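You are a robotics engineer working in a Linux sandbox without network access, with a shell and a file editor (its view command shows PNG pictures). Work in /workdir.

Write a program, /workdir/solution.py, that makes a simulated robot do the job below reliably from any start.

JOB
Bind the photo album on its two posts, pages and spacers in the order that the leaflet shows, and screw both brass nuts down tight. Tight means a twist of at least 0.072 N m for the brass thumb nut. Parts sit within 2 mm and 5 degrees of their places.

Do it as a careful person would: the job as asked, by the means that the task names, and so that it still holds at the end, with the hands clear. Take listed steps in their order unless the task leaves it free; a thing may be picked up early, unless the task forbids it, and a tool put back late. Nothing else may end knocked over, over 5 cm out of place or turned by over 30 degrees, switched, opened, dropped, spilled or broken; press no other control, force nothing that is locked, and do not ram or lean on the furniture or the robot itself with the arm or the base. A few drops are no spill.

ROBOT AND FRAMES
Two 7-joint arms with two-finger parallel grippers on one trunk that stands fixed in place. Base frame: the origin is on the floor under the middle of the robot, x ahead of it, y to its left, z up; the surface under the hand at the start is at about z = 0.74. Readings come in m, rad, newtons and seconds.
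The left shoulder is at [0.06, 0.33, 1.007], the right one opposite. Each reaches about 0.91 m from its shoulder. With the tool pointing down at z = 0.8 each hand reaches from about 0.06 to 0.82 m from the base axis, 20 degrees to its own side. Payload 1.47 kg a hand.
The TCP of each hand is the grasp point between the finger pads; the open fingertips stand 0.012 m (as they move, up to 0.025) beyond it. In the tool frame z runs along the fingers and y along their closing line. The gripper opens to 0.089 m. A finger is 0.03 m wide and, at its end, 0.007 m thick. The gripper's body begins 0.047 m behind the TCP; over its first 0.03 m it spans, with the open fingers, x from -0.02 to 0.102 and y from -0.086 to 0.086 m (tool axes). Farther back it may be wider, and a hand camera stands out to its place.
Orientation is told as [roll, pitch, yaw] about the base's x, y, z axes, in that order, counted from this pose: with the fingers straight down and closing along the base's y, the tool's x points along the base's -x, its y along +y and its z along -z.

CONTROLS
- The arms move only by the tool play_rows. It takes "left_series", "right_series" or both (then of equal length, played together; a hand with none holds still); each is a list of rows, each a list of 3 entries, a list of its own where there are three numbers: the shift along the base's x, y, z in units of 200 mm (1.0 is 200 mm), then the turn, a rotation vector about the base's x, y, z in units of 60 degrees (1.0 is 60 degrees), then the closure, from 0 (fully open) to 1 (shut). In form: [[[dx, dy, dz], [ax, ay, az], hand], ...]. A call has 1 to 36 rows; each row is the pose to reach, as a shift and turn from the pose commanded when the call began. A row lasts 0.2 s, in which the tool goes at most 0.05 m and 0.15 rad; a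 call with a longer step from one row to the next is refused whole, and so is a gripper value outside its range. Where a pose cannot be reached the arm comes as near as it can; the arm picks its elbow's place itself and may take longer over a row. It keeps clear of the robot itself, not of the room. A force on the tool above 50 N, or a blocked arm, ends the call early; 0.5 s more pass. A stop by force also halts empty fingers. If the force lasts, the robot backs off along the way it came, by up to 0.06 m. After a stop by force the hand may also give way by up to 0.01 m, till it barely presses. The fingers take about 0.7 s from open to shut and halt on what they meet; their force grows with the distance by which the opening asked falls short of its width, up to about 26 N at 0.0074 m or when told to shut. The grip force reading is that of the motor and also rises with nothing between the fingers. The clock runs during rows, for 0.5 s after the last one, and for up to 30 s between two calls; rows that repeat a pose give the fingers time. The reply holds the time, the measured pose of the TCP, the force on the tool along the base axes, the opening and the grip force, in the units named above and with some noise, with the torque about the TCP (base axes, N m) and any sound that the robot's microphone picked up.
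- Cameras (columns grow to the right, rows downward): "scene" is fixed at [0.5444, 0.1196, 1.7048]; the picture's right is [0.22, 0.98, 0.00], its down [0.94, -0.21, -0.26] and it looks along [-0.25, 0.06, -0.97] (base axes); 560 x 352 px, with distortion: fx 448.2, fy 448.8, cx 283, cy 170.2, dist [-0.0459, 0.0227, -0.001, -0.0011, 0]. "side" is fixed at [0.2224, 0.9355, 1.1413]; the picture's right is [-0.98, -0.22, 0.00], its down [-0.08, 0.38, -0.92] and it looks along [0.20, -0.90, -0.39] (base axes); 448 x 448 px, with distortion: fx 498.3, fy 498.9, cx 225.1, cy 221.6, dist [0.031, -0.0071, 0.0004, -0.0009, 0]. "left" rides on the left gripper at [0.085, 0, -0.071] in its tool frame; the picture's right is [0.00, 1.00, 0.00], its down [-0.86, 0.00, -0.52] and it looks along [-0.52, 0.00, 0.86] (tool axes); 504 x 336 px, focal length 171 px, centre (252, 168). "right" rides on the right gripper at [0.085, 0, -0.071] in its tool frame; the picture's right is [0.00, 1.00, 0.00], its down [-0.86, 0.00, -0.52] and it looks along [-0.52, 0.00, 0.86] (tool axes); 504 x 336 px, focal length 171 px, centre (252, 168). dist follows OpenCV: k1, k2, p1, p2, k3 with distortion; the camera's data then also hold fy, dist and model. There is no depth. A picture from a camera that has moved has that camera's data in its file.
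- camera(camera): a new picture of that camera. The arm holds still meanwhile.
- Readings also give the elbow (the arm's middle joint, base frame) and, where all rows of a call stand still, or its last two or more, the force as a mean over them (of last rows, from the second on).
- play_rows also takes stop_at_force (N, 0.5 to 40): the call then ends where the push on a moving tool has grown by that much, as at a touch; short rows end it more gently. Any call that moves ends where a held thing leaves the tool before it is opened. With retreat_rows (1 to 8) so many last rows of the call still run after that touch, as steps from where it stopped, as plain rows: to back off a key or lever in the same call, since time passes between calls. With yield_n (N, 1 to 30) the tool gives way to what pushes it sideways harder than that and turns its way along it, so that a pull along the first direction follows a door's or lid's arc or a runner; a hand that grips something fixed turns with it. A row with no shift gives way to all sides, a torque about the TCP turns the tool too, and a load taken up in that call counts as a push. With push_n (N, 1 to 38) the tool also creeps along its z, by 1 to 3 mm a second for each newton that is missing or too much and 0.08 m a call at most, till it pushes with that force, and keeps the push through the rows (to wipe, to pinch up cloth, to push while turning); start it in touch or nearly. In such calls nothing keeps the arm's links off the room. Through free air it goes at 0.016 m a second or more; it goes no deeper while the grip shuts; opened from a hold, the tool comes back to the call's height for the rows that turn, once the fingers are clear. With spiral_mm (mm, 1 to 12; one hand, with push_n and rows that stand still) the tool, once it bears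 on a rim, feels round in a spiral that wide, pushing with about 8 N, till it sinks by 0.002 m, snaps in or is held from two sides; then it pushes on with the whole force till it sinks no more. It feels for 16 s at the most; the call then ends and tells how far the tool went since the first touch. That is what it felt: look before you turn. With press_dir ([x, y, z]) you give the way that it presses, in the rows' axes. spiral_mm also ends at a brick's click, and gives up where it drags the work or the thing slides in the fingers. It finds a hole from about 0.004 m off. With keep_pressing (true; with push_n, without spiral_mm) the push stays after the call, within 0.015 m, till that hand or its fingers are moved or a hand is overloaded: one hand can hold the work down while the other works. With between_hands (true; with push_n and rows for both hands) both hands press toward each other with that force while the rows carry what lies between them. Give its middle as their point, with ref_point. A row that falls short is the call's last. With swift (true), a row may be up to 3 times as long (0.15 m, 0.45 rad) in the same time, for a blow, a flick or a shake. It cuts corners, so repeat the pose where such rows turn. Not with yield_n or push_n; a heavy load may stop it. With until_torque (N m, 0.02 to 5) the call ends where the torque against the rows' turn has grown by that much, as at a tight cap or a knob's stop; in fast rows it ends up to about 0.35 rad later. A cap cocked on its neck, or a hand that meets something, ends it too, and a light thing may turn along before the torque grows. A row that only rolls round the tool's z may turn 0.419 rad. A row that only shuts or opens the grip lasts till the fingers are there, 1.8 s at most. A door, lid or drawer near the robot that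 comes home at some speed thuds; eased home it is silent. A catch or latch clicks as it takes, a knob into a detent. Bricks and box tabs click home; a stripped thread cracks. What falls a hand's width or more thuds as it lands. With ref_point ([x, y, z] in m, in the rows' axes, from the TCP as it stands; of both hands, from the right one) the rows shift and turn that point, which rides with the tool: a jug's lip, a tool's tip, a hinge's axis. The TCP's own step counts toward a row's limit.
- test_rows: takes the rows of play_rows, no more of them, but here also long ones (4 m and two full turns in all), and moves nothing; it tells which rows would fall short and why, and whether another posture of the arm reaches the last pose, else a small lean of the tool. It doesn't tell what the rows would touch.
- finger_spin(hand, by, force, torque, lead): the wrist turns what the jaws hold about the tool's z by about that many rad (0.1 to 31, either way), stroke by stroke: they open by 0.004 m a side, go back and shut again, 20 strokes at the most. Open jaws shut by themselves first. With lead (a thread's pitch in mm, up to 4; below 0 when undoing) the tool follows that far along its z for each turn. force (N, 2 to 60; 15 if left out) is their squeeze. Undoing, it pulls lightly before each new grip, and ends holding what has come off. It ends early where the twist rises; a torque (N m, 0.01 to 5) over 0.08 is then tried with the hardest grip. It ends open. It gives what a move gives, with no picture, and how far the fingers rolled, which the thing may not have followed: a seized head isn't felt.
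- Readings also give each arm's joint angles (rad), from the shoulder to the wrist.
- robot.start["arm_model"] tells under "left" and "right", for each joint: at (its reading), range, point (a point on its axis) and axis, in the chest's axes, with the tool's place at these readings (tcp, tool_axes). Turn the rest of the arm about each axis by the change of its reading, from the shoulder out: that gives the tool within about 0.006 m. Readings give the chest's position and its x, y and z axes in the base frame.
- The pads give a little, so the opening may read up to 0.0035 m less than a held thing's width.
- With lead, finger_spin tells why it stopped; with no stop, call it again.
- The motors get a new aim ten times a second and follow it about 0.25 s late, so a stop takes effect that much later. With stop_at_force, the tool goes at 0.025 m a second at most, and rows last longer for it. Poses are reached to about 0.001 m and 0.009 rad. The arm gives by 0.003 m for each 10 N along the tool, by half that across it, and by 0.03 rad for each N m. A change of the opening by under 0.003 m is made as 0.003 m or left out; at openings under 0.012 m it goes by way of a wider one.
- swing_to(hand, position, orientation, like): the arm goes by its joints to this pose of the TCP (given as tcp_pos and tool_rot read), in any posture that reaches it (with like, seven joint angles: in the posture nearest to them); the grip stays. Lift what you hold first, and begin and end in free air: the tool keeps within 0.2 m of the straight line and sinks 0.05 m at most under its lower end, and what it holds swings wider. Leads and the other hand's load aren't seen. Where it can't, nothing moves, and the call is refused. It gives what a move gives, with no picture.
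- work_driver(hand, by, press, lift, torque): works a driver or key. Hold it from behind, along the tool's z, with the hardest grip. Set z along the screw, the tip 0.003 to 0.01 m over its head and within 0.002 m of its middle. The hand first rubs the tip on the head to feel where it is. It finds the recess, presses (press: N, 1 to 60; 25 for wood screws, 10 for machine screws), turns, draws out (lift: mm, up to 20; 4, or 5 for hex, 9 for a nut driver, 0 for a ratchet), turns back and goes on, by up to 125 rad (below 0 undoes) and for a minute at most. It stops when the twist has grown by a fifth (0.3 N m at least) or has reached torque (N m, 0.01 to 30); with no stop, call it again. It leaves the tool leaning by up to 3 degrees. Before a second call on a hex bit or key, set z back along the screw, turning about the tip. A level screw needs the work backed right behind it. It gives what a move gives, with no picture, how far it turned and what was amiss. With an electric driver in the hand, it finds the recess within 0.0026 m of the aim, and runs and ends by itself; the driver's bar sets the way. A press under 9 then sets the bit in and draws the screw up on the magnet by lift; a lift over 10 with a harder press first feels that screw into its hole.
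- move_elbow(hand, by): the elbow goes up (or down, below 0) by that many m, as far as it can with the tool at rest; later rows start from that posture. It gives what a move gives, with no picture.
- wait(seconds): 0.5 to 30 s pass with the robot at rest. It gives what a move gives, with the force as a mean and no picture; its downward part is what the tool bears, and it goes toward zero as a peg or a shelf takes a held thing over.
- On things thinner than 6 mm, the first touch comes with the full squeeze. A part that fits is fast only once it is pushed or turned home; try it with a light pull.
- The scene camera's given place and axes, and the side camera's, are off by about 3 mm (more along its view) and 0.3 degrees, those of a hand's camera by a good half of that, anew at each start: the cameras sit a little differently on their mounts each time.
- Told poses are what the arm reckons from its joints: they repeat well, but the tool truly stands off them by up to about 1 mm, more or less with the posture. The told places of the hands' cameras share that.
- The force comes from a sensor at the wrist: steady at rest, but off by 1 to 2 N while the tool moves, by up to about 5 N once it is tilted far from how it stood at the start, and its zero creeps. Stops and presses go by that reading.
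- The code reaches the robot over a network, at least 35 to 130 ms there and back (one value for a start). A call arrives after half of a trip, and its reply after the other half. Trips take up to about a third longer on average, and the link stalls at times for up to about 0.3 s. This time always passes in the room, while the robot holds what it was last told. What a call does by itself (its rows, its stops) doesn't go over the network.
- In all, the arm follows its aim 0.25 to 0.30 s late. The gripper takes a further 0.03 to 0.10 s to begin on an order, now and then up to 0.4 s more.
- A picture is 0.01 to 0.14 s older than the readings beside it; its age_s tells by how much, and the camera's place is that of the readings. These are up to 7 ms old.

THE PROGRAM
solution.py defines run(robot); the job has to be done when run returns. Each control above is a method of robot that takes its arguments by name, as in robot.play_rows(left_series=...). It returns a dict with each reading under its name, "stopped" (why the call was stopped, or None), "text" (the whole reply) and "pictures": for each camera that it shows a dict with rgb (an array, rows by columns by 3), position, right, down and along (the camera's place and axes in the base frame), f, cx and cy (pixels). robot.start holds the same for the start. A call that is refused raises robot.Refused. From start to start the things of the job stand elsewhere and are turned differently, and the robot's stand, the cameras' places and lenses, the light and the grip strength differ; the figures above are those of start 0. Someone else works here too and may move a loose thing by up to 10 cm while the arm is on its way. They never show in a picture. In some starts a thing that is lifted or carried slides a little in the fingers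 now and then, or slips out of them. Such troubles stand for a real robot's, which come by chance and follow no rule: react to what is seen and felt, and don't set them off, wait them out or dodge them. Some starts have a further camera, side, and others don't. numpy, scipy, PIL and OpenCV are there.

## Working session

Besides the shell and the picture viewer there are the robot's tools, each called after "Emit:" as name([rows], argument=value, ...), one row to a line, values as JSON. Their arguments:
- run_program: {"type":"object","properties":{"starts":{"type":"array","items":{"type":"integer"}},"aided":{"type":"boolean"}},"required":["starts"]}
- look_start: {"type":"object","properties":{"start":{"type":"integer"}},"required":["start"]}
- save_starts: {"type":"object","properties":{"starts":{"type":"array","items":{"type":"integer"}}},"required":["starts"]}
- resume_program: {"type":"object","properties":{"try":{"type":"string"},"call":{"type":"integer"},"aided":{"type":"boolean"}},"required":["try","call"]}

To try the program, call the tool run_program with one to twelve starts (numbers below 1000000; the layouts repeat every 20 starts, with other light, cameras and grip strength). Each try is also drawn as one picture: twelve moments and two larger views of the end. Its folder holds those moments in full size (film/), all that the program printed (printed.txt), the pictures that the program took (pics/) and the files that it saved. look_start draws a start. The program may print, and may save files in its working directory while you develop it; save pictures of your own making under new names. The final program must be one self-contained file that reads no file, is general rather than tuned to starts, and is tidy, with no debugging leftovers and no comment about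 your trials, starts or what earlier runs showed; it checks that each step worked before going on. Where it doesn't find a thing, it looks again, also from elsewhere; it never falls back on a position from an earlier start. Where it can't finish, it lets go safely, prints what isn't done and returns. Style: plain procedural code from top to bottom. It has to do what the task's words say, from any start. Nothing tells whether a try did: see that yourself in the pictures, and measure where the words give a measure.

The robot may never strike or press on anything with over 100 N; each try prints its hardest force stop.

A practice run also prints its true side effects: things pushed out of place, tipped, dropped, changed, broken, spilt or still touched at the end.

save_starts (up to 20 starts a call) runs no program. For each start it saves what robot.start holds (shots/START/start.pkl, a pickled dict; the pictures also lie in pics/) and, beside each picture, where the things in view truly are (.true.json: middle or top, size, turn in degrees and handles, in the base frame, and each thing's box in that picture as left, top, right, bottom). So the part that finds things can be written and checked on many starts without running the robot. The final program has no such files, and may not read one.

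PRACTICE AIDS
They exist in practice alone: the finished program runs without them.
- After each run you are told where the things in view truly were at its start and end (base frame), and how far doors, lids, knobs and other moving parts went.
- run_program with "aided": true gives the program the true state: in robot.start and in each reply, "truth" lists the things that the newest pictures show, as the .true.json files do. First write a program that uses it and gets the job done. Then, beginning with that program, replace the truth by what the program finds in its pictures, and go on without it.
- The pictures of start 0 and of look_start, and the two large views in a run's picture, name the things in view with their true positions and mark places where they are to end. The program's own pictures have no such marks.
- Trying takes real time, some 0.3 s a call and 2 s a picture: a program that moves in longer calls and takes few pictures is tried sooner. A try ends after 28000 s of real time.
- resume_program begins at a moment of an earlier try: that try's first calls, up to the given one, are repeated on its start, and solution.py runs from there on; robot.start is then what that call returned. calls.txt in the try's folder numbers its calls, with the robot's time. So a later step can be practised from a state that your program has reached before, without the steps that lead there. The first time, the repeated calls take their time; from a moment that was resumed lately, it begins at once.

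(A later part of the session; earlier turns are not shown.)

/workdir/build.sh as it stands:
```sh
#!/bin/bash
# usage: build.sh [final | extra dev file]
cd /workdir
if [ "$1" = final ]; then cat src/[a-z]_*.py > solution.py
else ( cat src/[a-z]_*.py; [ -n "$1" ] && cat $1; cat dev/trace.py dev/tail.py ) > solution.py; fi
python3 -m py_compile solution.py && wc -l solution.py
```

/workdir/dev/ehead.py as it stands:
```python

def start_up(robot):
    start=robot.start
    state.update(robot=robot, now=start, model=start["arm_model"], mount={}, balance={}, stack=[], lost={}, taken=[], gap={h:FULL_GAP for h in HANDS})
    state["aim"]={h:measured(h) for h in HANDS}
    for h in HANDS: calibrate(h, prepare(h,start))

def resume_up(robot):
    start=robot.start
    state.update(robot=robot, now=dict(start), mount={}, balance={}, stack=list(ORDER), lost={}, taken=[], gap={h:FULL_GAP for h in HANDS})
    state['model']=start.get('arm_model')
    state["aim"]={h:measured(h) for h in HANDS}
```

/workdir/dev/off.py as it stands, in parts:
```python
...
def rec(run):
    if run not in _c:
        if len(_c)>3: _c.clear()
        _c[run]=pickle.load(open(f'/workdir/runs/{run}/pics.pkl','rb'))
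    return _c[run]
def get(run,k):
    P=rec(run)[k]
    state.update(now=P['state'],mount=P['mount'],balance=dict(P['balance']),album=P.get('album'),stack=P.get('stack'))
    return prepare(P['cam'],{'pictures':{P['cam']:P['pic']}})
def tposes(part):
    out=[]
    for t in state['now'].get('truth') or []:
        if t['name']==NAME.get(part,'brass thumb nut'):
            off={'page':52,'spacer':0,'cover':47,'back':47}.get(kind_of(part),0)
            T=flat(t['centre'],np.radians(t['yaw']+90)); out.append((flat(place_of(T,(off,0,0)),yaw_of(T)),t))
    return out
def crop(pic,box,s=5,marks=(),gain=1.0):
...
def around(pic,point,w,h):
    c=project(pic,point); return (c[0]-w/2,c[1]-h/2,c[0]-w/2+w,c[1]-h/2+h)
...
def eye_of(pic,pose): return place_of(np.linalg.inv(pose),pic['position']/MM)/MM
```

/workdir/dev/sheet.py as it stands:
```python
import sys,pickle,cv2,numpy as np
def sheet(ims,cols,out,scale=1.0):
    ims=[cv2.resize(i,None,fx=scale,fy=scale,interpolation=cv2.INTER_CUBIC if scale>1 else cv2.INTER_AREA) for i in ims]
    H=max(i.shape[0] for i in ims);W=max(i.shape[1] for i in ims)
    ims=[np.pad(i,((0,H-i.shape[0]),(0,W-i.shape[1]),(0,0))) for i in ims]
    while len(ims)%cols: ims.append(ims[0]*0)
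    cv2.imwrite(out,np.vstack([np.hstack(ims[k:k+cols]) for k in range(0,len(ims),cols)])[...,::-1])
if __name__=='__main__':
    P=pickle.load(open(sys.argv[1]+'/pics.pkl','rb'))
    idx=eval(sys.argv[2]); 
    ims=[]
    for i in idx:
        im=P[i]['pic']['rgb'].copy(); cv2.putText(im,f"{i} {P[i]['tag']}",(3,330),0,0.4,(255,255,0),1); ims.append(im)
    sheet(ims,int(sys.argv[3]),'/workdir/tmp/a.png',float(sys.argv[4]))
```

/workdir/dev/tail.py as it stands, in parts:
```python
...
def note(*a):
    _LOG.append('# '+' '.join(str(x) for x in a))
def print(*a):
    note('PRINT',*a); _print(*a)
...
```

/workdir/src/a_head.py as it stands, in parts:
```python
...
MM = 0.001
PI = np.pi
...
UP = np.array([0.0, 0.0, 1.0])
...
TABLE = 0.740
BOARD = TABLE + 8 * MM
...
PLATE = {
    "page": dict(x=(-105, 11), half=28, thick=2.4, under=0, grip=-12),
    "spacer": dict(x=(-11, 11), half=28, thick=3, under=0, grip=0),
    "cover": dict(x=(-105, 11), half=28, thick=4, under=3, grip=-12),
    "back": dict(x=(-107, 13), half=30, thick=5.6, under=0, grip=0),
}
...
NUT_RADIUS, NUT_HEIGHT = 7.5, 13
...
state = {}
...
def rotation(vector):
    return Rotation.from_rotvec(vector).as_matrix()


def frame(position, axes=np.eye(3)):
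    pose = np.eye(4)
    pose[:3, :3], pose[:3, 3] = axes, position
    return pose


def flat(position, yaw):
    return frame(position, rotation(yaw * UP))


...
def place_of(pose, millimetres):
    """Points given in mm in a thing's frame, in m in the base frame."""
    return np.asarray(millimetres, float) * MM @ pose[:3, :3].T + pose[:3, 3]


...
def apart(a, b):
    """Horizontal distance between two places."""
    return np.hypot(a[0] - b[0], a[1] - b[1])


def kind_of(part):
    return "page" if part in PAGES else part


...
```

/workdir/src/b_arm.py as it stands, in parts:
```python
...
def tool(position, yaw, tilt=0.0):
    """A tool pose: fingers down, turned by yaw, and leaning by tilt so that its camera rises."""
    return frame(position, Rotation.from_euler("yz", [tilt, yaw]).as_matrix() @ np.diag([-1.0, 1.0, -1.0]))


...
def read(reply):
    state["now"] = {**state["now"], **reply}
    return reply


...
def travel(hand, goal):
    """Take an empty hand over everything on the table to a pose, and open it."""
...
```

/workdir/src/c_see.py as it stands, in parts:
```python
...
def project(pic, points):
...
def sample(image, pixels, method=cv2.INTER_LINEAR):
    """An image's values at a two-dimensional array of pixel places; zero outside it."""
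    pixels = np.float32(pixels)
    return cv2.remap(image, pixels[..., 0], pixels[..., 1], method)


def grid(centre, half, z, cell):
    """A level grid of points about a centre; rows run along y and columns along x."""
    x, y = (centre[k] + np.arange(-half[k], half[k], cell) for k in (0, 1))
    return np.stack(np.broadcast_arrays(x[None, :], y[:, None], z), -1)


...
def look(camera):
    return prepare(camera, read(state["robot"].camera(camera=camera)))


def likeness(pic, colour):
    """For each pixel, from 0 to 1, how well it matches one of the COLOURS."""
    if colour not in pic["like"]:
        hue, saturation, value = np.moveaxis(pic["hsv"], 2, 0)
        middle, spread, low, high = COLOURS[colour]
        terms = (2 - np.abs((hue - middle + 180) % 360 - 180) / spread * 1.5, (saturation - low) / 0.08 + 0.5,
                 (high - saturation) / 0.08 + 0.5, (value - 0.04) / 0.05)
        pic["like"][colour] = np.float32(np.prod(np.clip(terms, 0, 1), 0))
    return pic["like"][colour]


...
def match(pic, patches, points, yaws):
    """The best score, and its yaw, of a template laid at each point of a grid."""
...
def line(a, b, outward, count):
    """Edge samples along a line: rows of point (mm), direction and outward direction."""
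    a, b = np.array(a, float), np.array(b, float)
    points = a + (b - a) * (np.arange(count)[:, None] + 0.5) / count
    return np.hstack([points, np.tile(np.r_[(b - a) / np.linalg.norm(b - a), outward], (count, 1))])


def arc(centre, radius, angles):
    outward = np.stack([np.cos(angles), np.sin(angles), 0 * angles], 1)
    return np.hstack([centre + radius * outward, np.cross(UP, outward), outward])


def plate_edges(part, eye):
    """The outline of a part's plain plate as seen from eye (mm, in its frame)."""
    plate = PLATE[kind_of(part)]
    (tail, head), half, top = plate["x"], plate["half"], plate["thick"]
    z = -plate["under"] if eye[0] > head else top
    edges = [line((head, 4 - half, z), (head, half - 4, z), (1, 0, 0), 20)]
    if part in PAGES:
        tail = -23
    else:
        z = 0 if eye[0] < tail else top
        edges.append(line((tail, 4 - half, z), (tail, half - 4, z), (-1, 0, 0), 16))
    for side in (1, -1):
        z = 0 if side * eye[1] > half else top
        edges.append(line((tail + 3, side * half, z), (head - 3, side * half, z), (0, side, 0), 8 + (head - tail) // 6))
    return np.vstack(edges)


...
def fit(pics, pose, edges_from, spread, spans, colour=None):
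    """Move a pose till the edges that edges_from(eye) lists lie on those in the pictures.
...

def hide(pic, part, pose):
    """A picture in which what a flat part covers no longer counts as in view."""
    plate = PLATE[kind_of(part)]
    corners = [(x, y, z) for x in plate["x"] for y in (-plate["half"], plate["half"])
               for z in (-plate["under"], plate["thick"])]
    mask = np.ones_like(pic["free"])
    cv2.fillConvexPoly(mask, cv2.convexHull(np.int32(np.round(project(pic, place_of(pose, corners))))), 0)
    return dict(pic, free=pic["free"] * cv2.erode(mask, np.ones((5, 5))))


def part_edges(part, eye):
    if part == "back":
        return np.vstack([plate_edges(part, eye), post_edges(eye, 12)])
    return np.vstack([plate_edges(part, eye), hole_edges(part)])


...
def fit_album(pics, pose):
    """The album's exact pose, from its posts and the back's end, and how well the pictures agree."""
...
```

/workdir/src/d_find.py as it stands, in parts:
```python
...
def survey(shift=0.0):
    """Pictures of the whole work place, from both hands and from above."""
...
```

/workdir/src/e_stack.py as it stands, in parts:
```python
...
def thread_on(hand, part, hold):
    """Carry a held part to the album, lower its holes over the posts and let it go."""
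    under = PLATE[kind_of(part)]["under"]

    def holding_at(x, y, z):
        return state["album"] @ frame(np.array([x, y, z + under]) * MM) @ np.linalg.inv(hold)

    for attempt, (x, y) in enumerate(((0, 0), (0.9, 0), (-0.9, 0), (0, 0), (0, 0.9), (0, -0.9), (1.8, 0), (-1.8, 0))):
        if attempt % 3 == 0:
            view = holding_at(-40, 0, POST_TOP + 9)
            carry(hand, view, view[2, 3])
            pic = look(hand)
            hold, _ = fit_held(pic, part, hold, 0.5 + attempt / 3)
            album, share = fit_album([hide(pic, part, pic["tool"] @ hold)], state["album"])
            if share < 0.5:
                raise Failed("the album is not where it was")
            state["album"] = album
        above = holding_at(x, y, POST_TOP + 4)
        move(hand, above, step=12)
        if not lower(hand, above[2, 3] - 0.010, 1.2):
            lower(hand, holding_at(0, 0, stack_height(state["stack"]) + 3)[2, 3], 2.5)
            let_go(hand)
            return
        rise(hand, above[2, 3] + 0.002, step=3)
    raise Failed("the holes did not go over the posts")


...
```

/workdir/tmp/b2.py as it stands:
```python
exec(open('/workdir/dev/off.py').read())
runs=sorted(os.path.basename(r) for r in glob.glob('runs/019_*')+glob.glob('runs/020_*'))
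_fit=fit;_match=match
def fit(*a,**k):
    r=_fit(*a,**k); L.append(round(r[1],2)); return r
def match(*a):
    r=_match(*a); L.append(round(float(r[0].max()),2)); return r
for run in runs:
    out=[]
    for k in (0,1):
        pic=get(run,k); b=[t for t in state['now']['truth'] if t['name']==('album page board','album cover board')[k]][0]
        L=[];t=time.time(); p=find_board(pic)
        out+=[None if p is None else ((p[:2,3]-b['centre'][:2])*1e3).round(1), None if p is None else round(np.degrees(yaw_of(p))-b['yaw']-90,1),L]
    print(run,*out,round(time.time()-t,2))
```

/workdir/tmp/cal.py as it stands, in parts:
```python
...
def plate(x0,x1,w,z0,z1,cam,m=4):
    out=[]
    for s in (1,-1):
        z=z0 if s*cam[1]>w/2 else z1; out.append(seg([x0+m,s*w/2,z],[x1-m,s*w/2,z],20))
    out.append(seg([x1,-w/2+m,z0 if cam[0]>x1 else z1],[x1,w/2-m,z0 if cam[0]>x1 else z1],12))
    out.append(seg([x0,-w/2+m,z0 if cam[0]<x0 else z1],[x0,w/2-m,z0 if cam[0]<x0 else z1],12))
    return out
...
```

```bash
cd /workdir && python3 - <<'E'
p='src/c_see.py'; s=open(p).read()
s=s.replace('''        pic["like"][colour] = np.float32(np.prod(np.clip(terms, 0, 1), 0))
''','''        overexposed = np.clip((value - 0.86) / 0.06, 0, 1) * (saturation < high) * (colour == "cream")
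        pic["like"][colour] = np.float32(np.maximum(np.prod(np.clip(terms, 0, 1), 0), overexposed))
''')
open(p,'w').write(s)
E
python3 tmp/b2.py | sed 's/np.float64//g'
cat > dev/e5b.py <<'E'
def run(robot):
    resume_up(robot)
    survey()
    h='right'
    for x,y in ((0.56,-0.083),(0.53,-0.14),(0.55,-0.235),(0.403,-0.121),(0.5,0.065)):
        for yaw in (PI,PI+1.2,PI-1.2):
            d=np.array([-np.cos(yaw),-np.sin(yaw),0])
            travel(h,tool([*(np.array([x,y,0])-0.005*d)[:2],TABLE+0.068],yaw)); look(h)
    r=read(robot.move_elbow(hand=h,by=0.1)); note(r['right_elbow'])
    r=read(robot.move_elbow(hand=h,by=0.1)); note(r['right_elbow'])
    r=read(robot.move_elbow(hand=h,by=-0.03)); note(r['right_elbow'])
    r=read(robot.move_elbow(hand=h,by=0.1)); note(r['right_elbow'])
E
cat dev/ehead.py dev/e5b.py > dev/e5.py; ./build.sh dev/e5.py
```

```text
019_start0 [-0.6 -0.1] -0.0 [0.67, (0.96)] [-0.2 -0.3] 0.1 [0.61, (1.0)] 0.11
019_start1 [-0.3  0. ] -0.1 [0.77, (1.0)] [1.  0.8] 0.4 [0.78, (1.0)] 0.11
019_start2 [-1.  -0.9] 0.0 [0.74, (0.98)] [ 1.2 -0.1] -0.0 [0.77, (0.98)] 0.1
019_start3 [-1.2  0.8] -0.1 [0.74, (0.91)] [-1.6 -0.9] 0.6 [0.7, (1.0)] 0.11
019_start4 [-1.3 -0.1] 0.1 [0.77, (0.99)] [-0.6 -0.3] 0.3 [0.65, (1.0)] 0.11
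019_start5 [0.1 0.3] 0.0 [0.6, (1.0)] [-0.7  1.6] -0.2 [0.68, (1.0)] 0.11
019_start6 [ 0.6 -0.6] 0.1 [0.71, (0.96)] [-0.4  0.9] 0.0 [0.66, (1.0)] 0.1
019_start7 [0.9 0.5] -0.0 [0.82, (1.0)] [-0.7  1.2] 0.1 [0.82, (0.95)] 0.11
019_start8 [ 0.1 -0.6] -0.0 [0.76, (1.0)] [ 0.9 -0.5] 0.2 [0.8, (0.97)] 0.11
019_start9 [-0.1  0.1] 0.2 [0.64, (0.99)] [ 0.4 -1.4] 0.1 [0.77, (0.98)] 0.1
020_start10 [ 1.1 -0.9] -0.4 [0.76, (1.0)] [-0.6  0.7] 0.2 [0.74, (0.99)] 0.1
020_start11 [-0.9 -0.2] -0.1 [0.8, (0.99)] [-1.4  0.8] 0.3 [0.83, (1.0)] 0.1
020_start14 [0.4 1. ] -0.3 [0.73, (1.0)] [-1.1  0.3] -0.1 [0.6, (1.0)] 0.1
020_start16 [-1.1  0.5] 0.2 [0.82, (1.0)] [0.3 0.1] -0.1 [0.8, (1.0)] 0.1
020_start17 [-0.3  1.4] 0.1 [0.67, (0.95)] [0.6 0.1] -0.1 [0.68, (1.0)] 0.11
020_start18 [ 0.7 -0. ] 0.0 [0.71, (0.99)] [0.3 2.2] 0.4 [0.79, (0.98)] 0.11
020_start19 [-0.8  1. ] -0.1 [0.74, (0.97)] [-0.6  0.2] 0.0 [0.71, (0.95)] 0.11
947 solution.py
```

Emit:
resume_program(try="runs/011_start4", call=212, aided=true)

```text
start 4: the program ran to its end; ended at 390 s after 71 calls; force stops 0; side effects: none; picture: runs/021_start4/film.png
truly, at the start (base frame, m): album back middle [0.567, 0.129, 0.76], turned -54.0 degrees; lake page middle [0.603, 0.28, 0.759], turned -90.0 degrees; spacer strip middle [0.644, -0.026, 0.757], turned -91.0 degrees; poppies page middle [0.467, 0.39, 0.759], turned -90.0 degrees; spacer strip middle [0.589, -0.026, 0.757], turned -91.0 degrees; sunset page middle [0.603, 0.39, 0.759], turned -90.0 degrees; spacer strip middle [0.534, -0.025, 0.757], turned -91.0 degrees; daisies page middle [0.467, 0.28, 0.759], turned -90.0 degrees; album cover middle [0.598, -0.141, 0.756], turned -91.0 degrees; brass thumb nut middle [0.403, -0.121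, 0.747], turned -81.0 degrees; brass thumb nut middle [0.475, -0.07, 0.754], turned -179.0 degrees; album cover board middle [0.554, -0.086, 0.748], turned -91.0 degrees; album page board middle [0.54, 0.335, 0.748], turned -90.0 degrees; cardboard base middle [0.55, -0.3, 0.745], turned 95.0 degrees; photo album leaflet middle [0.855, 0.218, 0.873], turned -103.0 degrees
truly, at the end (base frame, m): album back middle [0.494, 0.125, 0.76], turned -90.0 degrees; lake page middle [0.49, 0.125, 0.749], turned -90.0 degrees; spacer strip middle [0.542, 0.125, 0.761], turned -90.0 degrees; poppies page middle [0.49, 0.124, 0.754], turned -90.0 degrees; sunset page middle [0.489, 0.126, 0.76], turned -90.0 degrees; spacer strip middle [0.542, 0.124, 0.755], turned -90.0 degrees; daisies page middle [0.489, 0.125, 0.765], turned -90.0 degrees; album cover middle [0.495, 0.126, 0.768], turned -91.0 degrees; brass thumb nut middle [0.353, -0.081, 0.747], turned 85.0 degrees; brass thumb nut middle [0.475, -0.07, 0.754], turned -179.0 degrees; album cover board middle [0.554, -0.086, 0.748], turned -91.0 degrees; album page board middle [0.54, 0.335, 0.748], turned -90.0 degrees; cardboard base middle [0.55, -0.3, 0.745], turned 95.0 degrees; photo album leaflet middle [0.855, 0.218, 0.873], turned -103.0 degrees
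clock 390 cpu 0 pics 18
```

```bash
cd /workdir && tail -12 runs/021_start4/log.txt | cut -c1-260; cat > tmp/n2.py <<'E'
exec(open('/workdir/dev/off.py').read())
ims=[]
for k in (1,3,4,6,9,10,12,15):
    pic=get('021_start4',k)
    ims.append(pic['rgb'][:260]); 
    ims.append(np.uint8(np.dstack([likeness(pic,'brass'),np.clip(pic['hsv'][...,1],0,1),likeness(pic,'cream')])*255*pic['free'][...,None])[:260])
sheet(ims,4,'tmp/a.png',0.9)
E
python3 tmp/n2.py
```

```text
67 t385.9 camera look {'camera': 'right'} PIC17
68 t386.9 move_elbow  {'by': 0.1} R p[498.4, 69.4, 808.2] r[-0.002, 0.002, 1.946] F[-0.4, 0.4, 0.6] T[-0.05, -0.06, 0.0] w88.4 g0.1 j3=-0.11 j7=1.88
      > right hand out of reach, approached as far as the arm can: row 1
# [0.204, -0.1801, 1.2199]
69 t387.7 move_elbow  {'by': 0.1} R p[498.4, 69.4, 808.1] r[0.0, 0.002, 1.946] F[-0.6, 0.3, 0.5] T[-0.05, -0.09, 0.0] w88.4 g0.0 j3=-0.11 j7=1.88
      > right hand out of reach, approached as far as the arm can: row 1
# [0.204, -0.1801, 1.2199]
70 t389.1 move_elbow  {'by': -0.03} R p[498.2, 69.4, 808.4] r[-0.002, 0.002, 1.946] F[-0.6, 0.5, 0.2] T[-0.06, -0.09, -0.01] w88.4 g0.0 j3=-0.78 j7=1.56
# [0.1441, -0.113, 1.1929]
71 t390.4 move_elbow  {'by': 0.1} R p[498.3, 69.8, 808.5] r[-0.002, 0.002, 1.946] F[-0.7, 0.3, 0.2] T[-0.03, -0.11, 0.0] w88.4 g0.1 j3=-0.30 j7=1.80
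      > right hand out of reach, approached as far as the arm can: row 1
# [0.187, -0.162, 1.217]
```

View /workdir/tmp/a.png

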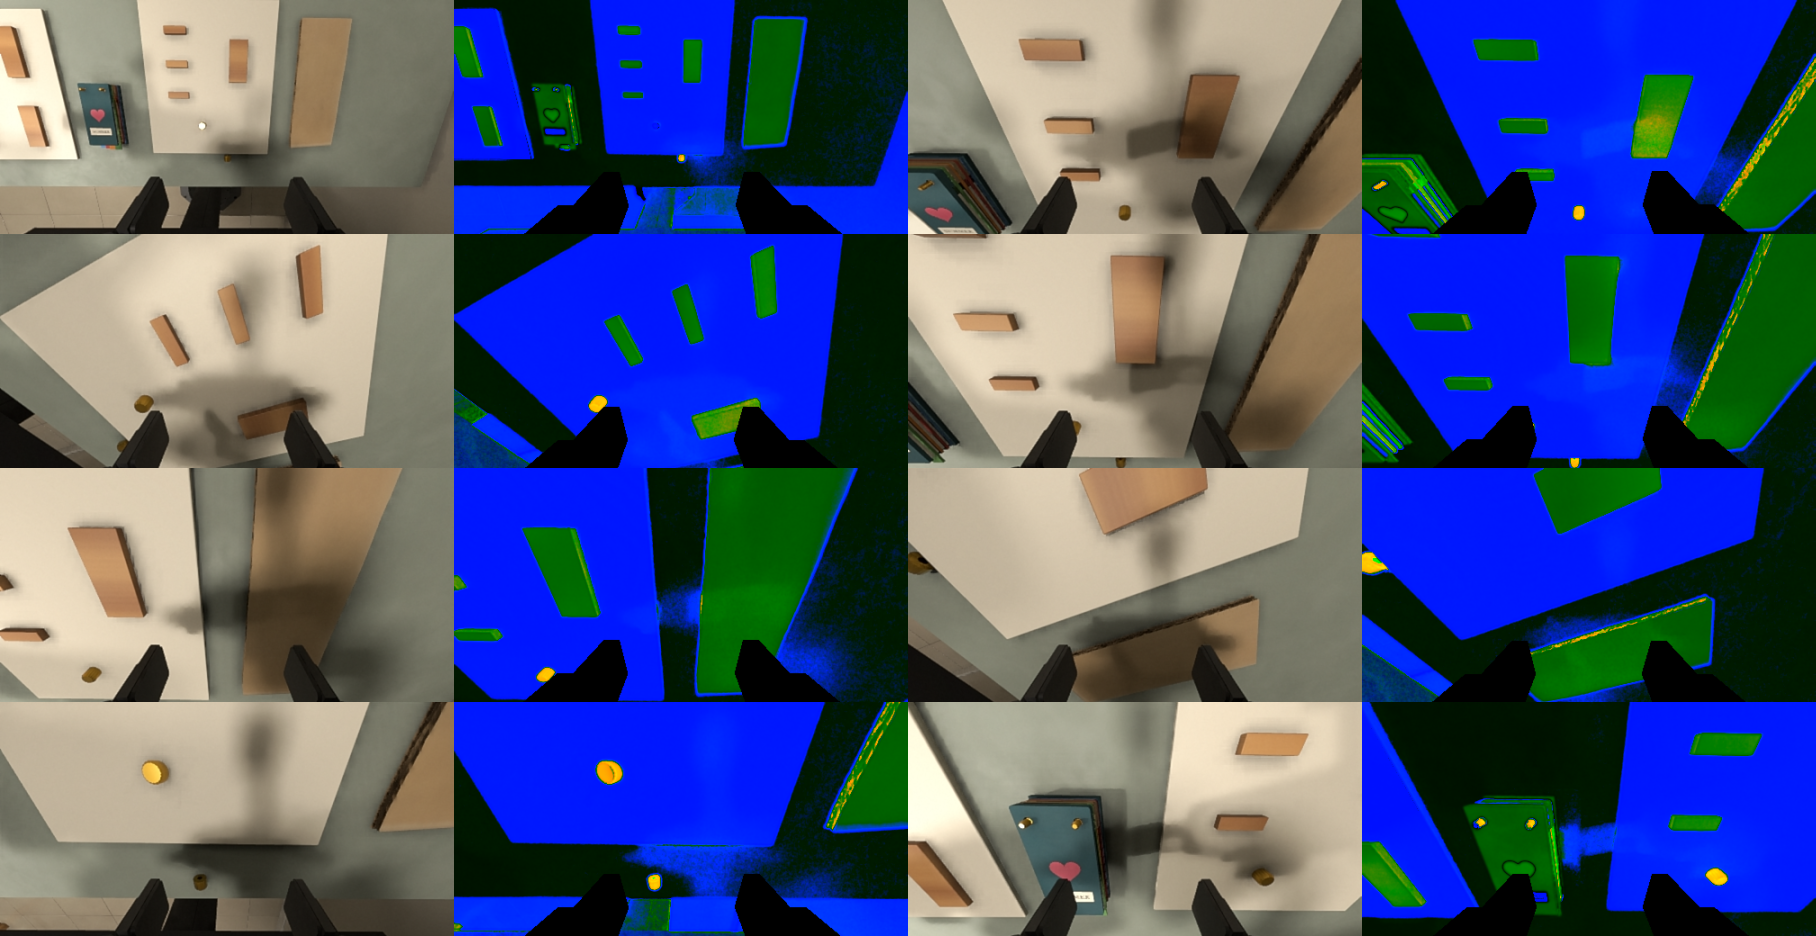

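```bash
cd /workdir && cat > src/f_nutsee.py <<'E'
# ---------------------------------------------------------------- looking for the nuts

def nut_spots(pic, centre=(0.48, 0.1), half=(0.3, 0.56)):
    """Places, each with its score, where a picture shows a lone patch of brass of a loose nut's size."""
    patches = [("brass", -5, 5, -5, 5, 1.0)] + [patch for near, far in ((-24, -17), (17, 24)) for patch in (
        ("brass", near, far, -17, 17, -0.5), ("brass", -17, 17, near, far, -0.5))]
    points = grid(centre, half, BOARD + 2 * MM, 1.5 * MM)
    score, _ = match(hide(pic, state["album"], (-9, 9), 27, (28, 50)), patches, points, [0])
    score = cv2.GaussianBlur(score, (0, 0), 1.5)
    found = []
    while len(found) < 5 and score.max() > 0.35:
        best = np.unravel_index(score.argmax(), score.shape)
        found.append((float(score[best]), points[best]))
        score[np.linalg.norm(points - points[best], axis=2) < 0.014] = 0
    return found


def nut_edges(eye):
    """A nut's outline as seen from eye (mm). Its frame lies at its middle, with z towards its closed end."""
    radius, half = NUT_RADIUS - 0.2, NUT_HEIGHT / 2 - 0.2
    angles = np.arange(28) * PI / 14
    facing = np.cos(angles) * eye[0] + np.sin(angles) * eye[1] > radius
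    edges = []
    for end in (1, -1):
        edges.append(arc(end * half * UP, radius, angles[facing != (end * eye[2] > half)]))
        edges[-1][:, 8] = end
        angle = np.arctan2(eye[1], eye[0]) + end * np.arccos(min(1, radius / np.hypot(*eye[:2])))
        outward = np.array([np.cos(angle), np.sin(angle), 0])
        edges.append(line(radius * outward - half * UP, radius * outward + half * UP, outward, 5))
    return np.vstack(edges)


def is_lying(nut):
    return abs(nut[2, 2]) < 0.7


def lying_nut(position, heading):
    """The pose of a nut on its side, with its closed end towards a heading."""
    return frame(position, rotation(heading * UP) @ rotation([0, PI / 2, 0]))


def fit_nut(pics, spot):
    """The pose of a nut, either way round, near a spot in the first picture, and how well the pictures agree."""
    eye, fits = pics[0]["position"], []
    for floor in (TABLE, BOARD):
        centre = eye + (spot - eye) * (floor + 7 * MM - eye[2]) / (spot[2] - eye[2])
        fits.append(fit(pics, frame(centre), nut_edges, (3, 3, 3, 0, 0, 0), (5, 3, 2, 1.5), "brass"))
        fits += [fit(pics, lying_nut(centre, heading), nut_edges, (3, 3, 3, 20, 0, 0), (5, 3, 2, 1.5), "brass")
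                 for heading in np.arange(4) * PI / 4]
    return fits


def hole_depth(pic, nut):
    """How dark the middle of a nut's -z end is against its rim: near 1 for a hole, near 0 for a closed end."""
    rings = [arc((0, 0, -NUT_HEIGHT / 2), radius, np.arange(16) * PI / 8)[:, :3] for radius in (1.2, 4.6)]
    middle, rim = sample(pic["hsv"][..., 2], project(pic, place_of(nut, rings)))
    return 1 - middle.mean() / np.percentile(rim, 35)
E
python3 - <<'E'
p='src/c_see.py'; s=open(p).read()
a=s.index('def hide('); b=s.index('def part_edges')
s=s[:a]+'''def hide(pic, pose, xs, half, zs):
    """A picture in which what a box covers (mm, in a pose's frame) no longer counts as in view."""
    corners = [(x, y, z) for x in xs for y in (-half, half) for z in zs]
    mask = np.ones_like(pic["free"])
    cv2.fillConvexPoly(mask, cv2.convexHull(np.int32(np.round(project(pic, place_of(pose, corners))))), 0)
    return dict(pic, free=pic["free"] * cv2.erode(mask, np.ones((5, 5))))


'''+s[b:]
open(p,'w').write(s)
p='src/e_stack.py'; s=open(p).read()
s=s.replace('''    under = PLATE[kind_of(part)]["under"]

    def holding_at''','''    plate = PLATE[kind_of(part)]
    under = plate["under"]

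    def holding_at''').replace('''            album, share = fit_album([hide(pic, part, pic["tool"] @ hold)], state["album"])''','''            pic = hide(pic, pic["tool"] @ hold, plate["x"], plate["half"], (-under, plate["thick"]))
            album, share = fit_album([pic], state["album"])''')
open(p,'w').write(s)
E
cat > tmp/n3.py <<'E'
exec(open('/workdir/dev/off.py').read())
runs=sorted(os.path.basename(r) for r in glob.glob('runs/019_*')+glob.glob('runs/020_*'))
for run in runs:
  for first in (3,8):
    if first+4>len(rec(run)): continue
    pics=[get(run,first+k) for k in (2,3,4) if first+k<len(rec(run))]; state['album']=flat([2,2,TABLE],0)
    c=pics[0]['tool'][:3,3]
    n=min([t[1] for t in tposes('nut')],key=lambda t:apart(t['centre'],c))
    if apart(n['centre'],c)>0.02: print(run,first,'moved'); continue
    sp=nut_spots(pics[0],c,(0.05,0.05))
    for second in pics[1:]:
        t=time.time(); F=fit_nut([pics[0],second],sp[0][1])
        up=max([f for f in F if not is_lying(f[0])],key=lambda f:f[1]); ly=max([f for f in F if is_lying(f[0])],key=lambda f:f[1])
        b=ly if n['tilt']==87 else up
        flip=frame([0,0,0],rotation([PI,0,0]))
        print(run[4:],first,'t',n['tilt'],f"spot {sp[0][0]:.2f} up {up[1]:.2f} ly {ly[1]:.2f}",((b[0][:3,3]-n['centre'])*1e3).round(1),'hole',np.round([hole_depth(p,b[0]@flip) for p in (pics[0],second)],2), np.round(b[0][:3,2],2) if n['tilt']==87 else '')
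E
python3 tmp/n3.py
```

```text
start0 3 t 0 spot 0.96 up 0.67 ly 0.57 [-0.3  0.3 -3.1] hole [ 0.04 -0.04] 
start0 3 t 0 spot 0.96 up 0.74 ly 0.59 [-0.3  0.4 -3.2] hole [0.04 0.01] 
start0 8 t 0 spot 0.95 up 0.71 ly 0.71 [-0.4 -0.8 -1.3] hole [-0.04  0.02] 
start0 8 t 0 spot 0.95 up 0.70 ly 0.66 [ 0.1 -0.7 -0.3] hole [-0.05 -0.18] 
start1 3 t 0 spot 0.93 up 0.63 ly 0.50 [-0.1 -0.1 -4. ] hole [-0.01 -0.01] 
start1 3 t 0 spot 0.93 up 0.64 ly 0.55 [ 0.6 -0.1 -2.7] hole [-0.01 -0.18] 
start1 8 t 0 spot 0.94 up 0.62 ly 0.53 [ 0.3 -0.7 -3.8] hole [ 0.01 -0.05] 
start1 8 t 0 spot 0.94 up 0.71 ly 0.59 [ 0.9 -0.5 -3.1] hole [ 0.01 -0.06] 
start2 3 t 0 spot 0.91 up 0.47 ly 0.50 [ 0.5 -0.  -5.8] hole [ 0.   -0.01] 
start2 3 t 0 spot 0.91 up 0.33 ly 0.33 [0.8 0.3 0.4] hole [ 0.03 -0.05] 
start2 8 t 180 spot 0.85 up 0.43 ly 0.39 [-0.5 -0.7 -2.5] hole [0.35 0.15] 
start2 8 t 180 spot 0.85 up 0.46 ly 0.37 [-0.2 -0.7  5.3] hole [-0.09 -0.22] 
start3 3 t 0 spot 0.96 up 0.79 ly 0.64 [-1.1 -0.7 -1.8] hole [-0.   -0.05] 
start3 3 t 0 spot 0.96 up 0.83 ly 0.64 [-1.1 -0.6 -2.4] hole [ 0.01 -0.03] 
start3 8 t 0 spot 0.96 up 0.79 ly 0.62 [-1.1 -0.8 -1.8] hole [-0.   -0.04] 
start3 8 t 0 spot 0.96 up 0.93 ly 0.64 [-1.2 -0.6 -2.7] hole [ 0.02 -0.1 ] 
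start4 3 t 87 spot 0.94 up 0.61 ly 0.68 [-0.1 -0.2  0.4] hole [ 0.44 -0.32] [ 1.   -0.04  0.  ]
start4 3 t 87 spot 0.94 up 0.66 ly 0.88 [-1.2 -0.2 -1.6] hole [ 0.39 -0.24] [ 1.   -0.08  0.  ]
start4 8 t 0 spot 0.95 up 0.75 ly 0.62 [-0.8  0.2 -2. ] hole [ 0.01 -0.02] 
start4 8 t 0 spot 0.95 up 0.95 ly 0.59 [-1.1  0.2 -2.2] hole [0.   0.02] 
019_start5 3 moved
start5 8 t 0 spot 0.95 up 0.68 ly 0.57 [ 0.2  0.7 -3.2] hole [-0.02 -0.03] 
start5 8 t 0 spot 0.95 up 0.70 ly 0.57 [ 0.8  0.9 -2.4] hole [-0.02 -0.14] 
start6 3 t 0 spot 0.97 up 0.84 ly 0.67 [-0.7  0.3 -1.9] hole [-0.01 -0.02] 
start6 3 t 0 spot 0.97 up 0.96 ly 0.68 [-0.6  0.6 -1.8] hole [-0.01  0.06] 
start6 8 t 0 spot 0.96 up 0.80 ly 0.59 [-0.1  0.5 -1.5] hole [ 0.03 -0.04] 
start6 8 t 0 spot 0.96 up 0.93 ly 0.66 [-0.4  0.6 -1.6] hole [0.03 0.01] 
start7 3 t 0 spot 0.95 up 0.83 ly 0.62 [-0.4  0.7 -3.6] hole [-0.02 -0.07] 
start7 3 t 0 spot 0.95 up 0.79 ly 0.61 [ 0.   0.7 -3.5] hole [-0.02 -0.11] 
start7 8 t 0 spot 0.95 up 0.75 ly 0.63 [-0.6 -0.3 -3.7] hole [-0.03 -0.08] 
start7 8 t 0 spot 0.95 up 0.91 ly 0.62 [-0.1  0.  -2.2] hole [-0.03 -0.02] 
019_start8 3 moved
start8 8 t 0 spot 0.96 up 0.75 ly 0.58 [ 0.8 -0.5 -2. ] hole [ 0.03 -0.07] 
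start8 8 t 0 spot 0.96 up 0.89 ly 0.61 [ 0.5 -0.4 -2.3] hole [ 0.03 -0.1 ] 
start9 3 t 0 spot 0.94 up 0.68 ly 0.54 [ 0.5 -0.9 -4. ] hole [ 0.01 -0.03] 
start9 3 t 0 spot 0.94 up 0.74 ly 0.58 [ 0.6 -0.7 -3.2] hole [ 0.01 -0.12] 
start9 8 t 180 spot 0.79 up 0.55 ly 0.51 [ 0.4 -2.1  1. ] hole [0.41 0.2 ] 
start9 8 t 180 spot 0.79 up 0.67 ly 0.57 [-0.7 -1.6  3. ] hole [0.09 0.38] 
start10 3 t 0 spot 0.95 up 0.63 ly 0.61 [ 0.1  0.3 -2.5] hole [-0.05 -0.03] 
start11 3 t 0 spot 0.95 up 0.78 ly 0.63 [-0.4  1.  -1.8] hole [-0.02 -0.05] 
start11 3 t 0 spot 0.95 up 0.83 ly 0.55 [ 0.3  1.1 -1.1] hole [-0.01  0.01] 
start11 8 t 0 spot 0.93 up 0.55 ly 0.47 [0.6 0.1 2.1] hole [-0.04  0.  ] 
start11 8 t 0 spot 0.93 up 0.41 ly 0.37 [0.8 0.1 2.9] hole [-0.04 -0.04] 
start14 3 t 0 spot 0.93 up 0.67 ly 0.49 [-0.3 -0.8 -2. ] hole [-0.05 -0.07] 
start14 3 t 0 spot 0.93 up 0.68 ly 0.55 [-0.2 -0.7 -1.4] hole [-0.05 -0.1 ] 
start14 8 t 0 spot 0.91 up 0.63 ly 0.54 [-1.1 -0.1 -2.6] hole [-0.03 -0.02] 
start14 8 t 0 spot 0.91 up 0.79 ly 0.58 [-1.2 -0.  -2.1] hole [-0.03 -0.07] 
start16 3 t 180 spot 0.81 up 0.55 ly 0.46 [0.6 0.3 0.9] hole [0.82 0.41] 
start16 3 t 180 spot 0.81 up 0.57 ly 0.53 [0.4 0.1 0.8] hole [0.81 0.62] 
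start16 8 t 0 spot 0.96 up 0.68 ly 0.59 [-0.   0.1 -2. ] hole [ 0.02 -0.08] 
start16 8 t 0 spot 0.96 up 0.93 ly 0.66 [ 0.3  0.2 -1. ] hole [ 0.02 -0.05] 
start17 3 t 0 spot 0.93 up 0.63 ly 0.49 [ 0.1  0.1 -4.7] hole [ 0.01 -0.06] 
start17 3 t 0 spot 0.93 up 0.54 ly 0.43 [0.5 0.1 0.5] hole [ 0.01 -0.04] 
start17 8 t 0 spot 0.96 up 0.49 ly 0.55 [ 1.   1.2 -1.1] hole [ 0.02 -0.07] 
start17 8 t 0 spot 0.96 up 0.72 ly 0.67 [-0.1  1.6 -2.1] hole [ 0.01 -0.01] 
start18 3 t 0 spot 0.95 up 0.72 ly 0.62 [-0.   1.  -3.3] hole [ 0.02 -0.03] 
start18 3 t 0 spot 0.95 up 0.61 ly 0.47 [ 0.2  1.4 -2.6] hole [ 0.   -0.03] 
start18 8 t 0 spot 0.94 up 0.54 ly 0.54 [-1.1 -0.  -3.6] hole [0.04 0.01] 
start18 8 t 0 spot 0.94 up 0.51 ly 0.42 [-0.1 -0.   0.8] hole [ 0. -0.] 
start19 3 t 0 spot 0.95 up 0.80 ly 0.59 [-0.9 -0.9 -4. ] hole [-0.03 -0.05] 
start19 3 t 0 spot 0.95 up 0.86 ly 0.62 [-1.  -0.8 -4.3] hole [-0.02 -0.13] 
```

```bash
cd /workdir && cat > tmp/n4.py <<'E'
exec(open('/workdir/dev/off.py').read())
ims=[]
for run,first in (('019_start0',8),('019_start2',3),('019_start2',8),('019_start4',3),('019_start9',8),('020_start11',8),('020_start17',8),('020_start18',8)):
    for k in (2,3,4):
        pic=get(run,first+k); c=pic['tool'][:3,3]
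        n=min([t[1] for t in tposes('nut')],key=lambda t:apart(t['centre'],c))
        T=lying_nut(n['centre'],PI) if n['tilt']==87 else frame(n['centre'])
        e=nut_edges(eye_of(pic,T)); box=around(pic,n['centre'],32,32)
        ims.append(crop(pic,box,6,[(place_of(T,e[:,:3]),(255,0,0))],1.5))
        im=pic['image']*np.float32(state['balance']['right'])
        y=(im[...,0]+im[...,1])/2-1.2*im[...,2]
        g=np.uint8(np.clip(128+y*2,0,255))[...,None].repeat(3,2)
        ims.append(crop(dict(pic,rgb=g),box,6))
        g=np.uint8(np.clip(pic['hsv'][...,1]*255,0,255))[...,None].repeat(3,2)
        ims.append(crop(dict(pic,rgb=g),box,6,[(place_of(T,e[:,:3]),(255,0,0))]))
sheet(ims,9,'tmp/a.png')
E
python3 tmp/n4.py
```

```text
(no output)
```

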